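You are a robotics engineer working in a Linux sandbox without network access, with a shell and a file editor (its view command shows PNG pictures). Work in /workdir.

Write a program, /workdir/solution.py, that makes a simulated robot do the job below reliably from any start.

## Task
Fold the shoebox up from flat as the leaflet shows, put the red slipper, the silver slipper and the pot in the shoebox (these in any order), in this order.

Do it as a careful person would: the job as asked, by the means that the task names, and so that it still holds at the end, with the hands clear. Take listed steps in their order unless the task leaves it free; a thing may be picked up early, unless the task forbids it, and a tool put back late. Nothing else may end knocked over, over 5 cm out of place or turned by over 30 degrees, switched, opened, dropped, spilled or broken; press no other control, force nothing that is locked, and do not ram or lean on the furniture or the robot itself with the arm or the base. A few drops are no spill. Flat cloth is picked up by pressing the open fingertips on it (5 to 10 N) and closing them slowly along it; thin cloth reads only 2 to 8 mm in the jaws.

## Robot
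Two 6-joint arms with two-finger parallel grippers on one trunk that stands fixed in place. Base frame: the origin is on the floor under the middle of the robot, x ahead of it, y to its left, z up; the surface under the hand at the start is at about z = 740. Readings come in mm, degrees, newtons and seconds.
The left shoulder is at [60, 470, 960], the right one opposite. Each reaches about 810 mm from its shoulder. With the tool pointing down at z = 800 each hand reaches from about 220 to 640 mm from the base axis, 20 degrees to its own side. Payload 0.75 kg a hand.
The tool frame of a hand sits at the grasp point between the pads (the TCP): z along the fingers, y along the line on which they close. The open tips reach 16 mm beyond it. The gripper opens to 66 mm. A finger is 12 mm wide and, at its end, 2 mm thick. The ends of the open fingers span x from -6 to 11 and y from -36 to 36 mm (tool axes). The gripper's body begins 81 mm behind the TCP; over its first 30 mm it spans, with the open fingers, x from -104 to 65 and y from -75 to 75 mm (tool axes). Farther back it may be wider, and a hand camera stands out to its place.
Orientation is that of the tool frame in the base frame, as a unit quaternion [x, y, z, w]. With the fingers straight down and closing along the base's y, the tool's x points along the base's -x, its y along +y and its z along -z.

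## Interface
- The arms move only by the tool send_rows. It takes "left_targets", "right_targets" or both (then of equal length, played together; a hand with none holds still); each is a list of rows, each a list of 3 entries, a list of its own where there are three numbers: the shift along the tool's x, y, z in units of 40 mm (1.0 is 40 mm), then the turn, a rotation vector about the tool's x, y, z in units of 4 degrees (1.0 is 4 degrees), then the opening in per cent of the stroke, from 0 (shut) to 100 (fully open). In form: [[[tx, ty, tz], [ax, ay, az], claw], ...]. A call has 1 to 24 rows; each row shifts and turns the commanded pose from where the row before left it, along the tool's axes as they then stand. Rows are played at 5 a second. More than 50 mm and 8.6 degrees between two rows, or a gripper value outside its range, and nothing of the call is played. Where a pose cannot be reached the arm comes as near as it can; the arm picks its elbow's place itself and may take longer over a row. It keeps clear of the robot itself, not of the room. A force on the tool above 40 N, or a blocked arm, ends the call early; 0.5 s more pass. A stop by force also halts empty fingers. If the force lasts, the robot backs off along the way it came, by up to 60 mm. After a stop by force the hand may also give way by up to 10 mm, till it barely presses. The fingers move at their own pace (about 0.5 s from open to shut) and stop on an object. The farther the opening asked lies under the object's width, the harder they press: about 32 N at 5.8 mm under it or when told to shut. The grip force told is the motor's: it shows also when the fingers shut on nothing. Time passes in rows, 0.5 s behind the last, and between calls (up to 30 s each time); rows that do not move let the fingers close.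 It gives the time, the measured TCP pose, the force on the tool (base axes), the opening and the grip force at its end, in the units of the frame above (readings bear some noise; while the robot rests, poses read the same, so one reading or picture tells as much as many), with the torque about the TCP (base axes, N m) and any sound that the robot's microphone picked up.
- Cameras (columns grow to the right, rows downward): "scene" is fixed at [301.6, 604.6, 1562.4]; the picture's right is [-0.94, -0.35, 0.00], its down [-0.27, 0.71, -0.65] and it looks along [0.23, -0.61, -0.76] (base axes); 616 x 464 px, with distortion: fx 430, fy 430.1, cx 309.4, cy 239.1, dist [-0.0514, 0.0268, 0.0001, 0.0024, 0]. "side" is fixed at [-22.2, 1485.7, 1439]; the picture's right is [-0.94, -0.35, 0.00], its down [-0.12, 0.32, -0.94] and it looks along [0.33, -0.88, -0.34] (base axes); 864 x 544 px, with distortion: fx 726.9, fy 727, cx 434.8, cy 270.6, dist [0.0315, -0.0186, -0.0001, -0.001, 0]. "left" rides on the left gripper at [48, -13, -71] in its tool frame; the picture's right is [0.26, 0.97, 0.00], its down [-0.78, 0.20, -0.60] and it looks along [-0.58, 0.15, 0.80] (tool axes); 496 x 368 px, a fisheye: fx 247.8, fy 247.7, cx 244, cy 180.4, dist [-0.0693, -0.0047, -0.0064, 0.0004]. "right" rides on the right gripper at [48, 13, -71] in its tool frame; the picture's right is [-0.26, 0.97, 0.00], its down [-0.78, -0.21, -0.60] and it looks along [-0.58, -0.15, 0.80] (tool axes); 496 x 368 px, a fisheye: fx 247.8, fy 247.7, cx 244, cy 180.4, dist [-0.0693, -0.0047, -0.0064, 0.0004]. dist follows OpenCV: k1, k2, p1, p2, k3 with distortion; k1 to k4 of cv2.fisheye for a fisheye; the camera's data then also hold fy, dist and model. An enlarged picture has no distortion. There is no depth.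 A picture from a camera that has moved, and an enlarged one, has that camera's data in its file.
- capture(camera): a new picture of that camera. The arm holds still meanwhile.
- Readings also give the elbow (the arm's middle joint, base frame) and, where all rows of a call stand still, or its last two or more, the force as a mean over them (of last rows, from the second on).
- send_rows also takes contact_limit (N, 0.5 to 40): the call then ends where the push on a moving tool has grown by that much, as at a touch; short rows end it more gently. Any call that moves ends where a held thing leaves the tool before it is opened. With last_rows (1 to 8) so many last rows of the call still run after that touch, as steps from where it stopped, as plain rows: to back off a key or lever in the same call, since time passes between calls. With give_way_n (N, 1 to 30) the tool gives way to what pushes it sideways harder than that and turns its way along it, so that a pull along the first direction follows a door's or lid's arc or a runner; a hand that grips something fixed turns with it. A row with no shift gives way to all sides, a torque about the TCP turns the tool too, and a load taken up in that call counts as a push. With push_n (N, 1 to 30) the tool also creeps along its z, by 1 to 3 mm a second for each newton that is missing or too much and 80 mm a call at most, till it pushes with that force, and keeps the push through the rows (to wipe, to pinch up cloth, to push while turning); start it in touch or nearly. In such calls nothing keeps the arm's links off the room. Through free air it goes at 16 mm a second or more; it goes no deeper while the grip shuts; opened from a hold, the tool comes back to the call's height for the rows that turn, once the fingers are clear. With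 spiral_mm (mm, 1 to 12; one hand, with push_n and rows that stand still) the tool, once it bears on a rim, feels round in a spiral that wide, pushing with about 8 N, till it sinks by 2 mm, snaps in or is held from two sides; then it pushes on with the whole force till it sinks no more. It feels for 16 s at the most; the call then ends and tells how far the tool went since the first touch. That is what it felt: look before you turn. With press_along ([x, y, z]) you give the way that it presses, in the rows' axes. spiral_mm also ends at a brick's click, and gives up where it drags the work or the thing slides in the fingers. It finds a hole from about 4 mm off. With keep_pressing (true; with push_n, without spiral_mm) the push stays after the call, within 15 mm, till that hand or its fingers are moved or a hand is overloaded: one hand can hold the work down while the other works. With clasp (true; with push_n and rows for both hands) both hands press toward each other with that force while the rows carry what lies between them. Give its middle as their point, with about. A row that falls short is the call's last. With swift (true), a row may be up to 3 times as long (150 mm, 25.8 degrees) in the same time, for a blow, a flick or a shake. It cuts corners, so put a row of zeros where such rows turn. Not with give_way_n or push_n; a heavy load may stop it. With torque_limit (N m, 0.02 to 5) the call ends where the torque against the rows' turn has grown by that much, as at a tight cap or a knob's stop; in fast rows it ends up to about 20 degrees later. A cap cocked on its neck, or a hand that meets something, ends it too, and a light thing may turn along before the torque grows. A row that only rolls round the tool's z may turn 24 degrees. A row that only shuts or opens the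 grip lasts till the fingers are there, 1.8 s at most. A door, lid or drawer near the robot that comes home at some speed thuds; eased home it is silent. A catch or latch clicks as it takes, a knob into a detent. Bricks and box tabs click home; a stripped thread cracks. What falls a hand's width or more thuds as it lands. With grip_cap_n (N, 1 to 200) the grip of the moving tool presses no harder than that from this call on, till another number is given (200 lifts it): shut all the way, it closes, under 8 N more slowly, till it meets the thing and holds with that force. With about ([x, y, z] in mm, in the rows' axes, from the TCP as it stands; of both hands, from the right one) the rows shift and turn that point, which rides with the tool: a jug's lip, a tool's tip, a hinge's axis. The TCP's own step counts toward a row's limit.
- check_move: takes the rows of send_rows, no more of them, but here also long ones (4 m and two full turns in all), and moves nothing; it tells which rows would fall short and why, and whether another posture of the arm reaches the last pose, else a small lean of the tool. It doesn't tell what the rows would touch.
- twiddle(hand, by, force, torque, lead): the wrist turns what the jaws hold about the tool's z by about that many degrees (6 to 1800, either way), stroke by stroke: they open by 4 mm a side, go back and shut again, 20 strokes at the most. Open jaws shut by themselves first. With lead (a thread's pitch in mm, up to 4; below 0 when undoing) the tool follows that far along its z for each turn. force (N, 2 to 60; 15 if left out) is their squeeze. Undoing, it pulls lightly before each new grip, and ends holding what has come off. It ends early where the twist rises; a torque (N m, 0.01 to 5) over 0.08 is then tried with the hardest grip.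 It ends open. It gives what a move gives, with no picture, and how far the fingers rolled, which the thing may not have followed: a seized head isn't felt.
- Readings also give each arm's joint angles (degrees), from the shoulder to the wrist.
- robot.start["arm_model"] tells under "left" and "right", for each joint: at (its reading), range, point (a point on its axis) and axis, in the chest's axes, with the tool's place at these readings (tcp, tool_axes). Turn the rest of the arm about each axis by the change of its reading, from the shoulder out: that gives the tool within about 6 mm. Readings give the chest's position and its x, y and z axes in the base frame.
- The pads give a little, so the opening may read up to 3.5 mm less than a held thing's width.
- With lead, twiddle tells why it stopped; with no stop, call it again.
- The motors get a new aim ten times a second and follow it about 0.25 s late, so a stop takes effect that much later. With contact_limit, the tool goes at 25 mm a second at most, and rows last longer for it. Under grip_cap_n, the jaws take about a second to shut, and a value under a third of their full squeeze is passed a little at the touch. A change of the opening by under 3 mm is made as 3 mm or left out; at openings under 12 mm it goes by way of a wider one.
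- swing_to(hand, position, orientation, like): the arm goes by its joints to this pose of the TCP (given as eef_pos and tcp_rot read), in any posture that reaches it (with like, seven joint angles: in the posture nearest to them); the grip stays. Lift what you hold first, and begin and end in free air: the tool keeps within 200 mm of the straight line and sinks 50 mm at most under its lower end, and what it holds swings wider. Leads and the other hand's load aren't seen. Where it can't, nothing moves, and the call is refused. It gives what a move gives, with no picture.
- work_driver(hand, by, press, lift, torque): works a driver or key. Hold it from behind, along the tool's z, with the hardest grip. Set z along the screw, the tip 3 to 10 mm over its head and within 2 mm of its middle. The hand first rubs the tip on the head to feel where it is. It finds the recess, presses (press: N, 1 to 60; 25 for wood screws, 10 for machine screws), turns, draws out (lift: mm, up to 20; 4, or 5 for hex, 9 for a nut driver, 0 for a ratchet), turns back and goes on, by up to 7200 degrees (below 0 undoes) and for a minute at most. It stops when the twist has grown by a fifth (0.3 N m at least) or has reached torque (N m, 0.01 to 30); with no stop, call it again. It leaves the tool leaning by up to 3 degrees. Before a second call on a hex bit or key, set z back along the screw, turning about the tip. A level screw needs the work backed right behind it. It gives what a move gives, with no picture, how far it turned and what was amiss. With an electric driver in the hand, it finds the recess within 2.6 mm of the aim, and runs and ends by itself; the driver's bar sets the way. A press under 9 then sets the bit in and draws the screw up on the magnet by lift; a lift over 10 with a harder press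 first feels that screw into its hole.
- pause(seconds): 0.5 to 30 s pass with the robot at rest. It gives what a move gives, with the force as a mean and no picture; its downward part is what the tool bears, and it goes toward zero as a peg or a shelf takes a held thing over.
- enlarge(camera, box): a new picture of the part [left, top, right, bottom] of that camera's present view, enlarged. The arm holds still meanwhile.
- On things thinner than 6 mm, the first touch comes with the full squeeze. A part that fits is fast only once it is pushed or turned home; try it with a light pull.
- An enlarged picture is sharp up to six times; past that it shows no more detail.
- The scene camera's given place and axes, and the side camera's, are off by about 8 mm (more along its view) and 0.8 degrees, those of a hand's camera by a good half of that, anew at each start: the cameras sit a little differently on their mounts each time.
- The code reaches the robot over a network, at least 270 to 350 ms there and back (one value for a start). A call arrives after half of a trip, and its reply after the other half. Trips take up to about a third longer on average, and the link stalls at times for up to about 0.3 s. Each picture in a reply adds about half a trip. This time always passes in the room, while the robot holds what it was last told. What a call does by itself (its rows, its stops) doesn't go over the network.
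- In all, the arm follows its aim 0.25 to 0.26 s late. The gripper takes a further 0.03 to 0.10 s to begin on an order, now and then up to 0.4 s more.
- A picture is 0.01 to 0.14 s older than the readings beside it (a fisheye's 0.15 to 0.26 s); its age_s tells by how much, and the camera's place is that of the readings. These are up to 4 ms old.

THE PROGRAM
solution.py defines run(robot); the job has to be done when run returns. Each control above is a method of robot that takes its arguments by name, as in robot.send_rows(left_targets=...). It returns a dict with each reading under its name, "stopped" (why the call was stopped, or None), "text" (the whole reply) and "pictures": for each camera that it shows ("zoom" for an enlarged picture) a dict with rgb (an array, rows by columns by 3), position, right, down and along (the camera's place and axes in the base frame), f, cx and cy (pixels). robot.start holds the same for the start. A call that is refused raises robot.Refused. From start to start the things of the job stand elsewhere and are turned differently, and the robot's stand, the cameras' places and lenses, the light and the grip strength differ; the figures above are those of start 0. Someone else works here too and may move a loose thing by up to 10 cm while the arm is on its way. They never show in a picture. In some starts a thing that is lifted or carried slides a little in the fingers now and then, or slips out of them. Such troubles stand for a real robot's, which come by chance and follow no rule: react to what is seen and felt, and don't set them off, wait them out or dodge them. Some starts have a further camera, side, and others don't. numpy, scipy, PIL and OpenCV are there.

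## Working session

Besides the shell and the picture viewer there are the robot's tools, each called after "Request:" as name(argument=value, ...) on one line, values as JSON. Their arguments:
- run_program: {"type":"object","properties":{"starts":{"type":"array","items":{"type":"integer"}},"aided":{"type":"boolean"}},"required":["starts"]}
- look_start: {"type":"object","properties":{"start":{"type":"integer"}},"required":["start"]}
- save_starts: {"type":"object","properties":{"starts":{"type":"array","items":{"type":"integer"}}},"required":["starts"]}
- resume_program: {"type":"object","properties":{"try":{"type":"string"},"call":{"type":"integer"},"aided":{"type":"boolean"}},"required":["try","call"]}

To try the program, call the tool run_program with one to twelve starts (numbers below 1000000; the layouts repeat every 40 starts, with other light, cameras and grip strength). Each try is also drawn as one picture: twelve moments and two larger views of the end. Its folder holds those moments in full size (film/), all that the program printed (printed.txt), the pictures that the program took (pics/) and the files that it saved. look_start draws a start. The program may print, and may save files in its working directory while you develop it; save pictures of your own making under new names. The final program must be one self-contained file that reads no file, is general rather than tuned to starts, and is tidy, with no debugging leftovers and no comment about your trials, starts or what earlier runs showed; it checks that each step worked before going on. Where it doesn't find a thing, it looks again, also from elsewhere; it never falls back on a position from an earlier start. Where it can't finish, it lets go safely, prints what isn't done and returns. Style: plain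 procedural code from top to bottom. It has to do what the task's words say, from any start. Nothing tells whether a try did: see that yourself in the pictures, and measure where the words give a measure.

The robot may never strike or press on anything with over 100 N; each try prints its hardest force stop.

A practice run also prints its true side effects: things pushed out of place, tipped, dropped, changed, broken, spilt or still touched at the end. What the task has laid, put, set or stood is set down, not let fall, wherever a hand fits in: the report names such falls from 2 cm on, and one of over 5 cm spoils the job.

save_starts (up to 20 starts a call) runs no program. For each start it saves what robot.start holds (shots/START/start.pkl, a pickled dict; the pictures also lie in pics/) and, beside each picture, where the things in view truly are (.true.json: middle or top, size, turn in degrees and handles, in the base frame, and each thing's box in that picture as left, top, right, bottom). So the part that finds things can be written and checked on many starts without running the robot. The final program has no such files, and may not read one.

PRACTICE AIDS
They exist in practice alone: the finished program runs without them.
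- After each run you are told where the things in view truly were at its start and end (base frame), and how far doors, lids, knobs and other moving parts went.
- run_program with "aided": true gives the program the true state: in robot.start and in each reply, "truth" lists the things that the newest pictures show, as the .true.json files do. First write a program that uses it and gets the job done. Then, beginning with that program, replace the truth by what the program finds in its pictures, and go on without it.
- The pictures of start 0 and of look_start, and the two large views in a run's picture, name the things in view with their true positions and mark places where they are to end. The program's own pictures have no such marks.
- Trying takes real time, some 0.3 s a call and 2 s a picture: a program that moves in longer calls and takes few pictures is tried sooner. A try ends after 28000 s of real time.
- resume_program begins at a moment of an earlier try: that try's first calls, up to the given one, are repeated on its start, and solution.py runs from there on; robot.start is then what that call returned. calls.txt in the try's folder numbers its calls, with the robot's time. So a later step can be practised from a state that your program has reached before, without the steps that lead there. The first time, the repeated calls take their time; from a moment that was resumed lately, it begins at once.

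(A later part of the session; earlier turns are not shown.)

```bash
cd /workdir; ls; wc -l src/*.py; cat src/a_base.py
```

```text
dev
pics
runs
shots
solution.py
src
start0
tools
view
  362 src/a_base.py
  364 src/b_see.py
   22 src/c_look.py
  193 src/d_fold.py
  130 src/e_plan.py
  106 src/f_pack.py
   48 src/g_run.py
 1225 total
"""Fold the shoebox as the leaflet shows, then put the two slippers and the pot in it.

Lengths are in mm, forces in N, joint angles in radians and all other angles in degrees.
The box frame has u across the box (away from the robot), v along it (to the left) and z up from the table.
"""
import re
from contextlib import suppress
from types import SimpleNamespace

import cv2
import numpy as np
from scipy.ndimage import distance_transform_edt, map_coordinates
from scipy.optimize import least_squares
from scipy.spatial.transform import Rotation

HANDS = ('left', 'right')
SIDE = {'left': 1, 'right': -1}
OTHER = {'left': 'right', 'right': 'left'}
U, V, W = np.eye(3)
TABLE = 740.0
TIP = 16.0
OPEN = 66.0
NO_FORCE = np.zeros(3)

S = SimpleNamespace()


class Stuck(Exception):
    """The job cannot go on."""


class Halted(Exception):
    """A move has ended early."""


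# ---------------------------------------------------------------- geometry

def sin(degrees):
    return np.sin(np.radians(degrees))


def cos(degrees):
    return np.cos(np.radians(degrees))


def about_y(a):
    return np.array([[np.cos(a), 0, np.sin(a)], [0, 1, 0], [-np.sin(a), 0, np.cos(a)]])


def about_z(a):
    return np.array([[np.cos(a), -np.sin(a), 0], [np.sin(a), np.cos(a), 0], [0, 0, 1]])


def heading(degrees):
    return np.array([cos(degrees), sin(degrees), 0])


def frame(rotation, position):
    T = np.eye(4)
    T[:3, :3], T[:3, 3] = rotation, position
    return T


def nudge(x):
    """The frame for a shift x[:3] and a rotation vector x[3:] in degrees."""
    return frame(Rotation.from_rotvec(np.radians(x[3:])).as_matrix(), x[:3])


def on_table(place):
    """The frame of a place (x, y, turn) on the table."""
    return frame(about_z(np.radians(place[2])), [place[0], place[1], TABLE])


def apply(T, points):
    return np.asarray(points, float) @ T[:3, :3].T + T[:3, 3]


def shifted(T, shift):
    return frame(T[:3, :3], T[:3, 3] + shift)


def tool_pose(point, along, across, offset=0.0):
    """The tool pose with the fingers along `along`, closing along `across`, and `point` level with
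    the fingertips, `offset` from their middle."""
    z = along / np.linalg.norm(along)
    y = across - z * (across @ z)
    y = y / np.linalg.norm(y)
    return frame(np.column_stack([np.cross(y, z), y, z]), np.asarray(point, float) - y * offset - z * TIP)


def step_count(A, B, mm, degrees):
    turn = np.degrees(Rotation.from_matrix(B[:3, :3] @ A[:3, :3].T).magnitude())
    return max(1, int(np.ceil(max(np.linalg.norm(B[:3, 3] - A[:3, 3]) / mm, turn / degrees) - 1e-6)))


def between(A, B, share):
    turn = Rotation.from_matrix(B[:3, :3] @ A[:3, :3].T).as_rotvec()
    return frame(Rotation.from_rotvec(turn * share).as_matrix() @ A[:3, :3], A[:3, 3] + (B[:3, 3] - A[:3, 3]) * share)


# ---------------------------------------------------------------- the arms

SHOULDER = {hand: np.array([60, 470 * SIDE[hand], 960.0]) for hand in HANDS}
UPPER_ARM, FOREARM, WRIST_TO_TCP, ELBOW_OFFSET = 305.85, 300.0, 199.8, np.radians(11.23)
JOINT_LOW = np.radians([-170, -100, 6, -170, -100, -168])
JOINT_HIGH = np.radians([170, 67, 172, 170, 120, 168])
REACH = 578.0
# The platform that carries the arms: its front edge and its top, with a margin.
PLATFORM_X, PLATFORM_Z = 178.0, 865.0
# Outer points of a hand in its tool frame: the rail, the camera and the housing opposite the camera.
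HAND_HULL = np.array([[0, 75, -81], [0, -75, -81], [66, 25, -65], [66, -25, -65], [-104, 22, -81], [-104, -22, -81],
                      [0, 38, TIP], [0, -38, TIP], [0, 0, -WRIST_TO_TCP]])
# Joint stiffness (N m per radian), and how far a joint rests off its aim (degrees), at no load and per N m of it.
STIFFNESS = np.array([210, 330, 300, 85, 85, 15.0])
SAG, SAG_PER_LOAD = np.array([0, 0, 0, 0, -0.1, -0.1]), np.array([0, -0.19, -0.09, -0.69, -0.64, 0])
DRAG, DRAG_PER_LOAD = np.array([0.16, 0.63, 0.39, 0.16, 0.2, 0.24]), np.array([0, 0.07, 0, 0.2, 0.19, 0])


def chain(hand, q):
    """The tool pose at the joint angles q, a point on each joint's axis, and the axes."""
    s, shoulder = SIDE[hand], SHOULDER[hand]
    base = about_z(-s * q[0])
    elbow = shoulder + base @ about_y(q[1] + ELBOW_OFFSET) @ W * UPPER_ARM
    forearm = base @ about_y(q[1] + q[2])
    wrist = elbow + forearm @ W * FOREARM
    rolled = forearm @ about_z(-s * q[3])
    tool = rolled @ about_y(q[4]) @ about_z(-s * q[5])
    points = np.array([shoulder, shoulder, elbow, wrist, wrist, wrist])
    axes = np.array([-s * W, base @ V, base @ V, -s * forearm @ W, rolled @ V, -s * tool @ W])
    return frame(tool, wrist + tool @ W * WRIST_TO_TCP), points, axes


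def wrist_reach(hand, T):
    return T[..., :3, 3] - T[..., :3, 2] * WRIST_TO_TCP - SHOULDER[hand]


def joints_for(hand, T):
    """The joint angles for one tool pose or an array of them."""
    s = SIDE[hand]
    x, y, z = np.moveaxis(wrist_reach(hand, T), -1, 0)
    azimuth, out = np.arctan2(y, x), np.hypot(x, y)
    bend = np.arccos(np.clip((out ** 2 + z ** 2 - UPPER_ARM ** 2 - FOREARM ** 2) / (2 * UPPER_ARM * FOREARM), -1, 1))
    raised = np.arctan2(out, z) - np.arctan2(FOREARM * np.sin(bend), UPPER_ARM + FOREARM * np.cos(bend))
    pitch = raised + bend
    ca, sa, cp, sp = np.cos(azimuth), np.sin(azimuth), np.cos(pitch), np.sin(pitch)
    forearm = np.moveaxis(np.array([[ca * cp, sa * cp, -sp], [-sa, ca, 0 * ca], [ca * sp, sa * sp, cp]]), (0, 1), (-2, -1))
    M = forearm @ T[..., :3, :3]
    return np.stack([-s * azimuth, raised - ELBOW_OFFSET, bend + ELBOW_OFFSET, -s * np.arctan2(M[..., 1, 2], M[..., 0, 2]),
                     np.arccos(np.clip(M[..., 2, 2], -1, 1)), -s * np.arctan2(M[..., 2, 1], -M[..., 2, 0])], -1)


def slack(hand, T):
    """By how much (about mm) the arm can hold these poses within its reach and joints, clear of its platform."""
    q = joints_for(hand, T)
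    hull = T[..., :3, :3] @ HAND_HULL.T + T[..., :3, 3:]
    return np.min([REACH - np.linalg.norm(wrist_reach(hand, T), axis=-1),
                   2 * np.degrees(np.minimum(q - JOINT_LOW, JOINT_HIGH - q).min(-1)),
                   2 * (np.degrees(q[..., 4]) - 8),
                   np.maximum(hull[..., 0, :] - PLATFORM_X, hull[..., 2, :] - PLATFORM_Z).min(-1)], axis=0)


def command_for(hand, q, sense, force=NO_FORCE):
    """The pose to command so that the soft joints rest at q and the fingertips push with `force`.
    `sense` (-1 to 1) is the way that each joint last moved, against its friction."""
    T, points, axes = chain(hand, q)

    def torques(at, push):
        return (axes * np.cross(at - points, push)).sum(1) / 1000

    weight = torques(apply(T, [-8, 0, 80 - WRIST_TO_TCP]), -8.83 * W)
    weight[:3] += torques((points[2] + points[3]) / 2, -6.87 * W)[:3]
    weight[:2] += torques((points[1] + points[2]) / 2, -7.85 * W)[:2]
    lag = SAG + SAG_PER_LOAD * weight + sense * (DRAG + DRAG_PER_LOAD * abs(weight))
    return chain(hand, q + np.radians(lag) + torques(apply(T, W * TIP), force) / STIFFNESS)[0]


def true_pose(hand, q, errors=None):
    """Where the tool truly is at the readings q. The errors are six joint offsets, six of the arm's
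    base and six of the camera's mount."""
    errors = S.arm[hand].errors if errors is None else errors
    return base_error(errors) @ chain(hand, q + np.radians(errors[:6]))[0]


def base_error(errors):
    middle = on_table([400, 0, 0])
    return middle @ nudge(errors[6:12]) @ np.linalg.inv(middle)


def readings_for(hand, T):
    errors = S.arm[hand].errors
    return joints_for(hand, np.linalg.inv(base_error(errors)) @ T) - np.radians(errors[:6])


def read_pose(hand):
    return frame(Rotation.from_quat(S.reply[hand + '_tcp_rot']).as_matrix(), S.reply[hand + '_eef_pos'])


def here(hand):
    return true_pose(hand, joints_for(hand, read_pose(hand)))


def opening(hand):
    return S.reply[hand + '_opening']


# ---------------------------------------------------------------- moving

def way(pose=None, jaws=None, force=None):
    """A waypoint. What is left out stays as it was."""
    return pose, jaws, force


def take_stock(hand):
    """Go on from where the hand is, pushing on nothing."""
    arm = S.arm[hand]
    arm.q, arm.sense, arm.force = joints_for(hand, read_pose(hand)), np.zeros(6), NO_FORCE
    arm.goal = true_pose(hand, arm.q)
    arm.aim = arm.command = command_for(hand, arm.q, 0)


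def plan_commands(hand, waypoints, mm, degrees):
    """The commanded poses and openings that lead the true tool through the waypoints."""
    arm, commands = S.arm[hand], []
    for pose, jaws, force in waypoints:
        pose = arm.goal if pose is None else pose
        jaws = arm.jaws if jaws is None else jaws
        force = arm.force if force is None else force
        if min(jaws, arm.jaws) < 12:
            arm.jaws = jaws
        count = max(step_count(arm.goal, pose, mm, degrees), int(np.linalg.norm(force - arm.force) / 6))
        for share in np.arange(1, count + 1) / count:
            q = readings_for(hand, between(arm.goal, pose, share))
            arm.sense, arm.q = np.clip(arm.sense + np.degrees(q - arm.q) / 0.06, -1, 1), q
            commands.append((command_for(hand, q, arm.sense, arm.force + (force - arm.force) * share),
                             arm.jaws + (jaws - arm.jaws) * share))
        arm.goal, arm.jaws, arm.force = pose, jaws, force
    return commands


def rows_for(commands):
    """Rows for each hand from its present command on, of equal number, and the command after each row."""
    rows, after = {hand: [] for hand in commands}, {hand: [S.arm[hand].command] for hand in commands}
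    for k in range(max(map(len, commands.values()))):
        ends = {hand: c[min(k, len(c) - 1)] for hand, c in commands.items()}
        count = max(step_count(after[hand][-1], end[0], 45, 8) for hand, end in ends.items())
        for hand, (pose, jaws) in ends.items():
            start = after[hand][-1]
            for share in np.arange(1, count + 1) / count:
                after[hand].append(between(start, pose, share))
                step = np.linalg.inv(after[hand][-2]) @ after[hand][-1]
                turn = np.degrees(Rotation.from_matrix(step[:3, :3]).as_rotvec())
                rows[hand].append([(step[:3, 3] / 40).tolist(), (turn / 4).tolist(), float(np.clip(jaws / OPEN * 100, 0, 100))])
    return rows, after


def note(reply):
    """Keep a reply, and tell why its move ended early. A stop takes the push off both arms."""
    S.reply = reply
    S.heard += reply.get('heard') or ''
    if reply['stopped']:
        for hand in HANDS:
            S.arm[hand].command = command_for(hand, joints_for(hand, read_pose(hand)), 0)
    return reply['stopped'] or ('out of reach' if 'out of reach' in reply['text'] else None)


def play(commands, persist, **options):
    """Send the commands. With `persist`, go on when something springs out of the jaws."""
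    for hand in HANDS:
        arm = S.arm[hand]
        if hand not in commands and arm.force.any() and not np.allclose(arm.command, arm.aim):
            rows = rows_for({hand: [(arm.aim, arm.jaws)]})[0][hand]
            arm.command = arm.aim
            if note(S.robot.send_rows(**{hand + '_targets': rows})):
                arm.aim = arm.command
    rows, after = rows_for(commands)
    for first in range(0, len(next(iter(rows.values()))), 24):
        for hand in rows:
            S.arm[hand].command = after[hand][min(first + 24, len(rows[hand]))]
        stop = note(S.robot.send_rows(**{hand + '_targets': r[first:first + 24] for hand, r in rows.items()}, **options))
        if stop and persist and 'held thing' in stop:
            done = first + int(re.search(r'row (\d+)', stop).group(1))
            rest = {hand: [(pose, row[2] / 100 * OPEN) for pose, row in zip(after[hand][done:], rows[hand][done - 1:])]
                    for hand in rows}
            return play(rest, persist - 1, **options)
        if stop:
            for hand in rows:
                take_stock(hand)
            raise Halted(stop)


def move_both(paths, mm=15, degrees=7, wait=0, persist=6, **options):
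    """Lead the hands through their waypoints, by at most `mm` and `degrees` a row."""
    commands = {}
    for hand, waypoints in paths.items():
        commands[hand] = plan_commands(hand, waypoints, mm, degrees)
        commands[hand] += commands[hand][-1:] * wait
        S.arm[hand].aim = commands[hand][-1][0]
    play(commands, persist, **options)


def move(hand, *waypoints, **options):
    move_both({hand: waypoints}, **options)


def swing(hand, T):
    """Go to T through free air by the joints. False if the robot finds no way."""
    arm = S.arm[hand]
    q = readings_for(hand, T)
    sense = np.clip(np.degrees(q - arm.q) / 0.5, -1, 1)
    command = command_for(hand, q, sense)
    try:
        reply = S.robot.swing_to(hand=hand, position=command[:3, 3].tolist(), like=np.insert(np.degrees(q), 2, 0).tolist(),
                                 orientation=Rotation.from_matrix(command[:3, :3]).as_quat().tolist())
    except S.robot.Refused:
        return False
    arm.q, arm.sense, arm.goal, arm.force, arm.command, arm.aim = q, sense, T, NO_FORCE, command, command
    if note(reply):
        take_stock(hand)
        return False
    return True


def lifted(T, height):
    """T, raised if need be so that its fingertips are `height` over the table."""
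    return shifted(T, W * max(0, TABLE + TIP + height - T[2, 3]))


def rise(hand, height=110):
    """Stop pushing and lift the fingertips to this height."""
    arm = S.arm[hand]
    for _ in range(3):
        if arm.goal[2, 3] < TABLE + TIP + height - 1 or arm.force.any():
            with suppress(Halted):
                move(hand, way(force=NO_FORCE), way(lifted(arm.goal, 20)), way(lifted(arm.goal, height)), mm=22)


def let_go(hand, jaws=30):
    """Open the jaws where they are, and rise."""
    with suppress(Halted):
        move(hand, way(jaws=max(jaws, opening(hand)), force=NO_FORCE), wait=2, grip_cap_n=200)
    rise(hand)


def rest_pose(hand):
    return tool_pose([330, 380 * SIDE[hand], TABLE + 220], -W, V)


def travel(hand, T, jaws=None, height=110):
    """Rise, and swing to a pose over T."""
    rise(hand, height)
    if jaws is not None and abs(jaws - S.arm[hand].jaws) > 1:
        move(hand, way(jaws=jaws), grip_cap_n=200)
    if not (swing(hand, lifted(T, height)) or swing(hand, rest_pose(hand)) and swing(hand, lifted(T, height))):
        raise Halted(f'the {hand} arm cannot get to its place')


def park(hand):
    if not np.allclose(S.arm[hand].goal, rest_pose(hand)):
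        with suppress(Halted):
            travel(hand, rest_pose(hand))
```

```bash
cd /workdir; cat src/b_see.py src/c_look.py
```

```text
# ---------------------------------------------------------------- pictures

# The map of the table: its near right corner, its size in cells and the size of a cell.
MAP_X, MAP_Y, MAP_SHAPE, CELL = 60.0, -720.0, (200, 360), 4.0


def picture(camera):
    """A new picture, with the camera's best known pose."""
    shot = S.robot.capture(camera=camera)['pictures'][camera]
    light = np.log(cv2.GaussianBlur(shot['rgb'].astype(np.float32), (0, 0), 0.7) + 8)
    view = SimpleNamespace(camera=camera, lens=shot, pose=camera_frame(shot), light=light)
    view.magenta = light[..., 0] + light[..., 2] - 2 * light[..., 1]
    view.lit = light[..., 0] > np.percentile(light[..., 0], 80) - 1.15
    if camera in HANDS:
        view.q = joints_for(camera, view.pose @ np.linalg.inv(S.arm[camera].mount))
        view.pose = camera_pose(camera, view.q, S.arm[camera].errors)
    return view


def camera_frame(shot):
    axes = np.column_stack([shot['right'], shot['down'], shot['along']])
    return frame(Rotation.from_matrix(axes).as_matrix(), shot['position'])


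def camera_pose(hand, q, errors):
    return true_pose(hand, q, errors) @ nudge(errors[12:]) @ S.arm[hand].mount


def pixels(view, points, pose=None):
    """Where points of the base frame show in the picture; far outside it if they do not."""
    lens, pose = view.lens, view.pose if pose is None else pose
    x, y, z = np.moveaxis((points - pose[:3, 3]) @ pose[:3, :3], -1, 0)
    k = lens.get('dist', np.zeros(5))
    angle = np.arctan2(np.hypot(x, y), z)
    if lens.get('model') == 'fisheye':
        scale = angle * np.polyval([k[3], k[2], k[1], k[0], 1], angle ** 2) / (np.hypot(x, y) + 1e-9)
        a, b, unseen = x * scale, y * scale, angle > 1.0
    else:
        a, b, unseen = x / np.maximum(z, 1), y / np.maximum(z, 1), angle > 0.85
        r2 = a * a + b * b
        gain = np.polyval([k[4], k[1], k[0], 1], r2)
        a, b = a * gain + 2 * k[2] * a * b + k[3] * (r2 + 2 * a * a), b * gain + 2 * k[3] * a * b + k[2] * (r2 + 2 * b * b)
    place = np.stack([lens['f'] * a + lens['cx'], lens.get('fy', lens['f']) * b + lens['cy']], -1)
    place[unseen] = -1000
    return place


def sample(image, places, outside=0.0):
    return map_coordinates(image.astype(np.float32), [places[..., 1], places[..., 0]], order=1, cval=outside)


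def disc(radius):
    return cv2.getStructuringElement(cv2.MORPH_ELLIPSE, (2 * radius + 1, 2 * radius + 1))


def map_points():
    i, j = np.indices(MAP_SHAPE)
    return np.stack([MAP_X + i * CELL, MAP_Y + j * CELL, np.full(MAP_SHAPE, TABLE)], -1)


def on_map(layer, points):
    """The values of a map at points of the base frame."""
    return map_coordinates(layer, [(points[..., 0] - MAP_X) / CELL, (points[..., 1] - MAP_Y) / CELL], order=1, mode='nearest')


# ---------------------------------------------------------------- the box

CARD = 1.7
HALF_WIDTH, HALF_LENGTH, EAR_HINGE, WALL = 76.0, 105.7, 103.4, 57.0
WALL_EDGE, FLAP_EDGE = 133.2, 223.0
WALL_NAME = {-1: 'front', 1: 'back'}


def box_panels():
    """Each panel of the blank: its parent, the direction in which it leaves it, its hinge's distance
    from the middle, and its outline as it lies flat, beginning at one end of the hinge."""
    panels = {'floor': (None, U, 0, [(-76, -105.7), (76, -105.7), (76, 105.7), (-76, 105.7)])}
    ear = np.array([(131.7, 103.4), (128.5, 152), (116, 174.3), (82, 174.3), (78.3, 170.5), (78.3, 103.4)])
    for across, wall in WALL_NAME.items():
        outline = np.array([(76, -103.4), (133.2, -103.4), (133.2, 103.4), (76, 103.4)]) * [across, 1]
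        panels[wall] = ('floor', U * across, HALF_WIDTH, outline)
        for hand, s in SIDE.items():
            panels[f'{hand} {wall} ear'] = (wall, V * s, EAR_HINGE, ear * [across, s])
    for hand, s in SIDE.items():
        parent = 'floor'
        for name, near, far, wide, narrow in (('outer', 105.7, 162.7, 77.2, 77.2), ('top', 162.7, 167.6, 74.5, 74.5),
                                              ('inner', 167.6, 223, 74.5, 71)):
            outline = np.array([(wide, near), (narrow, far), (-narrow, far), (-wide, near)]) * [1, s]
            panels[f'{hand} {name}'] = (parent, V * s, near, outline)
            parent = f'{hand} {name}'
    return {name: SimpleNamespace(parent=parent, out=out, hinge=hinge, outline=np.c_[outline, np.zeros(len(outline))])
            for name, (parent, out, hinge, outline) in panels.items()}


PANELS = box_panels()


def panel_frames(place, folds):
    """For each panel, the frame that carries its flat outline to where it stands."""
    frames = {}
    for name, panel in PANELS.items():
        if panel.parent is None:
            frames[name] = shifted(on_table(place), W * CARD / 2)
        else:
            turn = Rotation.from_rotvec(np.cross(panel.out, W) * np.radians(folds[name])).as_matrix()
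            frames[name] = frames[panel.parent] @ frame(turn, (np.eye(3) - turn) @ panel.out * panel.hinge)
    return frames


def faces(eye, place, folds):
    """As panel_frames, for the face of each panel that is turned to the eye."""
    return {name: shifted(T, T[:3, 2] * CARD / 2 * np.sign((eye - T[:3, 3]) @ T[:3, 2]))
            for name, T in panel_frames(place, folds).items()}


def cast(eye, points):
    """The points of the table that these points hide from the eye."""
    return (eye + (points - eye) * ((eye[2] - TABLE) / (eye[2] - points[..., 2:])))[..., :2]


def shadow(eye, place, folds, cell, size):
    """The part of the table that the box hides from the eye, as a square map round the box's middle."""
    mask = np.zeros((size, size), np.uint8)
    for name, T in faces(eye, place, folds).items():
        corners = (cast(eye, apply(T, PANELS[name].outline)) - place[:2]) / cell + size // 2
        cv2.fillConvexPoly(mask, np.round(corners[:, ::-1] * 16).astype(np.int32), 1, shift=4)
    return mask


def box_cover(points, place, folds, eye):
    """Whether the box hides these points of the table from the eye."""
    cells = np.moveaxis(points[..., :2] - place[:2], -1, 0) / 2 + 250
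    return map_coordinates(shadow(eye, place, folds, 2.0, 500), cells, order=0)


def edge_marks(name):
    """Marks along a flat panel's edges: each a point, one beside it on the edge and one inside the panel."""
    outline, marks = PANELS[name].outline, []
    for a, b in zip(outline, np.roll(outline, -1, 0)):
        length = np.linalg.norm(b - a)
        if length < 9:
            continue
        along = (b - a) / length
        inward = np.cross(W, along) * np.sign(np.cross(W, along) @ (outline.mean(0) - a))
        for point in a + np.linspace(2.5, length - 2.5, int(length / 4))[:, None] * along:
            tab = abs(point[1]) > FLAP_EDGE - 1 and 24 < abs(point[0]) < 57
            if not tab:
                marks.append([point, point + along, point + inward])
    return np.array(marks)


MARKS = {name: edge_marks(name) for name in PANELS}


def outline_marks(eye, place, folds):
    """For each panel, the marks that the eye sees against the table."""
    mask, chosen = shadow(eye, place, folds, 1.0, 900), {}
    for name, T in faces(eye, place, folds).items():
        point, beside, inside = np.moveaxis(cast(eye, apply(T, MARKS[name])), 1, 0)
        normal = (beside - point)[:, ::-1] * [1, -1]
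        normal /= np.linalg.norm(normal, axis=1, keepdims=True) + 1e-9
        depth = (normal * (inside - point)).sum(1)
        free = abs(depth) > 0.2
        for distance in (3, 7):
            beyond = point - normal * np.sign(depth)[:, None] * distance - place[:2] + 450
            free &= map_coordinates(mask, beyond.T, order=0) == 0
        chosen[name] = MARKS[name][free]
    return chosen


def search_box(views, place, folds, shift, turn):
    """The place within `shift` and `turn` of the given one where the box best covers the pink in the pictures."""
    size, best = 161, (-np.inf, place)
    pink = 0
    for view in views:
        evidence = np.clip((view.magenta - 0.05) / 0.1, -1, 1) * view.lit
        pink = pink + sample(evidence, pixels(view, map_points()))
    pink = np.pad(np.clip(pink, -1, 1), size // 2)
    near = np.linalg.norm(map_points()[..., :2] - place[:2], axis=-1) <= shift
    for angle in place[2] + np.arange(-turn, turn + 1, 3):
        mask = shadow(views[0].pose[:3, 3], np.r_[place[:2], angle], folds, CELL, size)
        template = 2.0 * mask - cv2.dilate(mask, np.ones((17, 17), np.uint8))
        score = np.where(near, cv2.matchTemplate(pink, template.astype(np.float32), cv2.TM_CCORR) / abs(template).sum(), -1)
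        cell = np.unravel_index(score.argmax(), MAP_SHAPE)
        if score[cell] > best[0]:
            best = score[cell], np.r_[map_points()[cell][:2], angle]
    return best[1], best[0]


def fit_edges(view, project, spread, radii):
    """Find the parameters x, of about the given spread, that lay the marks project(x) on the edges of the pink.
    Gives them, their covariance, and for each mark whether it could be seen and whether it lies on an edge."""
    x = np.zeros(len(spread))
    for radius in radii:
        point, beside, inside = np.moveaxis(project(x), 1, 0)
        normal = (beside - point)[:, ::-1] * [1, -1]
        normal /= np.linalg.norm(normal, axis=1, keepdims=True) + 1e-9
        normal *= -np.sign((normal * (inside - point)).sum(1, keepdims=True))
        offsets = np.arange(-radius - 1.5, radius + 1.6, 0.5)
        line = point[:, None] + normal[:, None] * offsets[:, None]
        magenta, lit = np.minimum(sample(view.magenta, line), 0.45), sample(view.lit, line) > 0.5
        visible = lit[:, 6:] & lit[:, :-6]
        fall = (magenta[:, :-6] - magenta[:, 6:]) * visible * (magenta[:, 6:] < 0.15)
        found = fall.max(1) > max(0.08, 0.4 * np.percentile(fall.max(1), 90))
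        peak = np.maximum(fall - 0.6 * fall.max(1, keepdims=True), 0) * (abs(np.arange(fall.shape[1]) - fall.argmax(1)[:, None]) <= 4)
        target = point + normal * ((peak @ offsets[3:-3]) / (peak.sum(1) + 1e-9))[:, None]
        prior = np.diag((max(1, radius / 2) / spread) ** 2)
        for _ in range(3):
            now = project(x)[:, 0]
            miss = ((now - target) * normal).sum(1)
            slope = np.stack([((project(x + step)[:, 0] - now) * normal).sum(1) / 0.05 for step in np.eye(len(x)) * 0.05], 1)
            weight = found * (abs(slope).max(1) < 100) / (1 + (miss / max(0.6, radius / 4)) ** 2)
            information = slope.T @ (slope * weight[:, None]) + prior
            x -= np.linalg.solve(information, slope.T @ (weight * miss) + prior @ x)
    return x, np.linalg.inv(information), visible.mean(1) > 0.8, found & (abs(miss) < 1.5)


# ---------------------------------------------------------------- finding the blank and calibrating the hands

# Poses for calibration: the camera's u, v and height over the blank, the way it faces, and the hand's lean
# toward that way and to the left of it. They are given for the left hand.
CALIBRATION_VIEWS = ((0, 170, 320, -90, 0, 0), (-30, 130, 290, 0, 10, 0), (0, 110, 290, 80, 20, 0), (-40, 60, 210, 45, 0, 22),
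                     (0, 210, 220, -90, -22, 0), (-90, 100, 210, -30, -10, -20), (60, 140, 220, -140, 15, 20),
                     (40, 130, 300, -185, 15, 0))
ERROR_SPREAD = np.array([0.4, 0.4, 0.4, 2, 2.5, 2, 5, 5, 2, 0.3, 0.3, 0.3, 4, 4, 4, 0.5, 0.5, 0.5])


def view_pose(hand, eye, facing, lean, side_lean=0):
    """A tool pose with the camera at `eye`, or as near to it as the arm can bring it."""
    back = W + np.tan(np.radians(lean)) * heading(facing) + np.tan(np.radians(side_lean)) * heading(facing + 90)
    T = tool_pose(NO_FORCE, -back, heading(facing + 90))
    T = shifted(T, eye - apply(T, S.arm[hand].mount[:3, 3]))
    shifts = np.array([r * heading(a) for r in range(0, 300, 10) for a in range(0, 360, 15)])
    poses = np.repeat(T[None], len(shifts), 0)
    poses[:, :3, 3] += shifts
    return poses[np.argmax(np.minimum(slack(hand, poses), 5))]


def find_blank():
    """Roughly where the flat blank lies."""
    views = [picture('scene')]
    for ahead, aside in ((350, 200), (450, 300), (300, 450)):
        for hand, s in SIDE.items():
            travel(hand, view_pose(hand, np.array([ahead, aside * s, TABLE + 360]), -80 * s, 5), OPEN)
            views.append(picture(hand))
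            park(hand)
        place, score = search_box(views, np.array([400.0, 0, 0]), S.folds, 400, 90)
        if score > 0.4:
            return place
    raise Stuck('the flat shoebox is not to be seen')


def measure_camera(view, place, radii):
    """The camera's pose in the frame of the flat blank, and its covariance; None if the blank does not show well."""
    view.pose = camera_pose(view.camera, view.q, S.arm[view.camera].errors)
    chosen = outline_marks(view.pose[:3, 3], place, S.folds)
    marks = apply(shifted(on_table(place), W * CARD), np.concatenate(list(chosen.values())))
    pivot = shifted(np.eye(4), W * 250)

    def pose(x):
        return view.pose @ pivot @ nudge(x) @ np.linalg.inv(pivot)

    x, covariance, visible, matched = fit_edges(view, lambda x: pixels(view, marks, pose(x)), np.repeat([1.2, 0.25], 3) * radii[0], radii)
    if matched.sum() < max(50, 0.5 * visible.sum()):
        return None
    return SimpleNamespace(view=view, pose=np.linalg.inv(on_table(place)) @ pose(x) @ pivot, pivot=pivot,
                           whiten=np.linalg.inv(np.linalg.cholesky(covariance + np.diag([0.5] * 3 + [0.1] * 3) ** 2)))


def fit_errors(sights):
    """Fit the blank's place and both arms' errors to the measured camera poses. Gives each sight's misfit."""
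    def misfits(x):
        errors, rows = dict(zip(HANDS, x[3:].reshape(2, -1))), []
        for sight in sights:
            hand = sight.view.camera
            off = np.linalg.inv(on_table(x[:3]) @ sight.pose) @ camera_pose(hand, sight.view.q, errors[hand]) @ sight.pivot
            rows.append(sight.whiten @ np.r_[off[:3, 3], np.degrees(Rotation.from_matrix(off[:3, :3]).as_rotvec())])
        return np.array(rows)

    start = np.r_[S.place, S.arm['left'].errors, S.arm['right'].errors]
    x = least_squares(lambda x: np.r_[misfits(x).ravel(), x[3:] / np.tile(ERROR_SPREAD, 2)], start,
                      loss='soft_l1', f_scale=2, max_nfev=12).x
    S.place = x[:3]
    for hand, errors in zip(HANDS, x[3:].reshape(2, -1)):
        S.arm[hand].errors = errors
        S.arm[hand].goal = true_pose(hand, S.arm[hand].q)
    return np.sqrt((misfits(x) ** 2).mean(1))


def calibrate():
    """Learn from pictures of the blank how far the hands truly are from their readings. Gives the pictures."""
    for _ in range(3):
        S.place, views, sights = find_blank(), [], []
        for hand, s in SIDE.items():
            for u, v, height, facing, lean, side_lean in CALIBRATION_VIEWS:
                eye = apply(on_table(S.place), [u, v * s, height])
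                travel(hand, view_pose(hand, eye, facing * s, lean, side_lean * s))
                views.append(picture(hand))
                sight = measure_camera(views[-1], search_box(views[-1:], S.place, S.folds, 120, 12)[0], (16, 12, 8, 5, 3, 3))
                if sight:
                    sights.append(sight)
                    if sum(other.view.camera == hand for other in sights) in (1, 3):
                        fit_errors(sights)
            park(hand)
        for _ in range(2):
            good = [sight for sight, misfit in zip(sights, fit_errors(sights)) if misfit < 2.5] if sights else []
            if good:
                fit_errors(good)
            sights = list(filter(None, (measure_camera(view, S.place, (8, 5, 3, 3)) for view in views)))
        if all(sum(sight.view.camera == hand for sight in good) >= 6 for hand in HANDS):
            return views
        for hand in HANDS:
            S.arm[hand].errors = np.zeros(18)
            S.arm[hand].goal = true_pose(hand, S.arm[hand].q)
    raise Stuck('the hands cannot be calibrated on the flat shoebox')


def map_table(views):
    """Map how far each point lies inside the table's near edge, and how far it lies from the leaflet."""
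    points = map_points()
    blank = box_cover(points, S.place, S.folds, W * 1e5) > 0
    near = np.linalg.norm(points[..., :2] - S.place[:2], axis=-1) < 380
    layers = []
    for view in views:
        place = pixels(view, points)
        lit = sample(view.lit, place) > 0.99
        red, green, blue = (sample(view.light[..., k], place) for k in range(3))
        if (blank & lit).any():
            yellow = green - blue - np.median((green - blue)[blank & lit])
            layer = [yellow / np.percentile(yellow[near & lit], 75), red - np.median(red[near & lit])]
            layers.append(np.ma.array(layer, mask=[~lit, ~lit]))
    wood, bright = np.ma.median(np.ma.array(layers), 0).filled(-1)
    y = np.arange(-500, 500, 10.0)

    def step_at(edge):
        line = np.stack([edge[0] + edge[1] * y, y], -1)
        return np.percentile(on_map(bright + 0.25 * wood, line + [5, 0]) - on_map(bright + 0.25 * wood, line - [5, 0]), 35)

    edges = np.array([(x, slope) for x in range(130, int(S.place[0]) - 60, 2) for slope in np.arange(-0.1, 0.1, 0.005)])
    steps = np.array([step_at(edge) for edge in edges])
    farthest = edges[steps >= min(0.07, steps.max()), 0].max()
    x, slope = edges[np.argmax(steps * (edges[:, 0] > farthest - 14))]
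    S.inside_table = points[..., 0] - x - slope * points[..., 1]
    other = (wood < 0.55) & (wood > -1) & (points[..., 0] > S.place[0]) & (cv2.dilate(np.uint8(blank), disc(1)) == 0)
    _, labels, stats, _ = cv2.connectedComponentsWithStats(cv2.morphologyEx(np.uint8(other), cv2.MORPH_OPEN, disc(7)))
    large = 1 + np.flatnonzero(stats[1:, cv2.CC_STAT_AREA] * CELL ** 2 > 15000)
    leaflet = cv2.dilate(np.uint8(np.isin(labels, large)), disc(5)) & other
    S.off_leaflet = (distance_transform_edt(1 - leaflet) - distance_transform_edt(leaflet)) * CELL
    for hand in HANDS:
        S.arm[hand].clear_view = np.sum([view.lit for view in views if view.camera == hand], 0) >= 2


def begin(robot):
    S.robot, S.reply, S.heard, S.arm = robot, robot.start, '', {}
    S.folds = {name: 0.0 for name in PANELS if name != 'floor'}
    S.creased, S.things = {'front': 0, 'back': 0}, {}
    for hand in HANDS:
        mount = np.linalg.inv(read_pose(hand)) @ camera_frame(robot.start['pictures'][hand])
        S.arm[hand] = SimpleNamespace(mount=mount, errors=np.zeros(18), jaws=opening(hand))
        take_stock(hand)
    for hand in HANDS:
        park(hand)


# ---------------------------------------------------------------- looking at the box and the things

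def look_at_box(hand):
    s = SIDE[hand]
    vantage = view_pose(hand, apply(on_table(S.place), [0, 130 * s, 270]), S.place[2] + 75 * s, 20)
    if step_count(S.arm[hand].goal, vantage, 20, 10) > 1:
        travel(hand, vantage, OPEN)
    view = picture(hand)


def look_down(hand, spot):
    """A picture from above a spot on the table."""
    toward = np.degrees(np.arctan2(*(SHOULDER[hand][:2] - spot)[::-1]))
    poses = [view_pose(hand, np.r_[spot, TABLE + 250], facing * SIDE[hand], 15) for facing in (0, 45, 90)]
    travel(hand, min(poses, key=lambda T: np.linalg.norm(apply(T, S.arm[hand].mount[:3, 3])[:2] - spot) // 10), OPEN)
    return picture(hand)


def find_thing(name):
    pass
```

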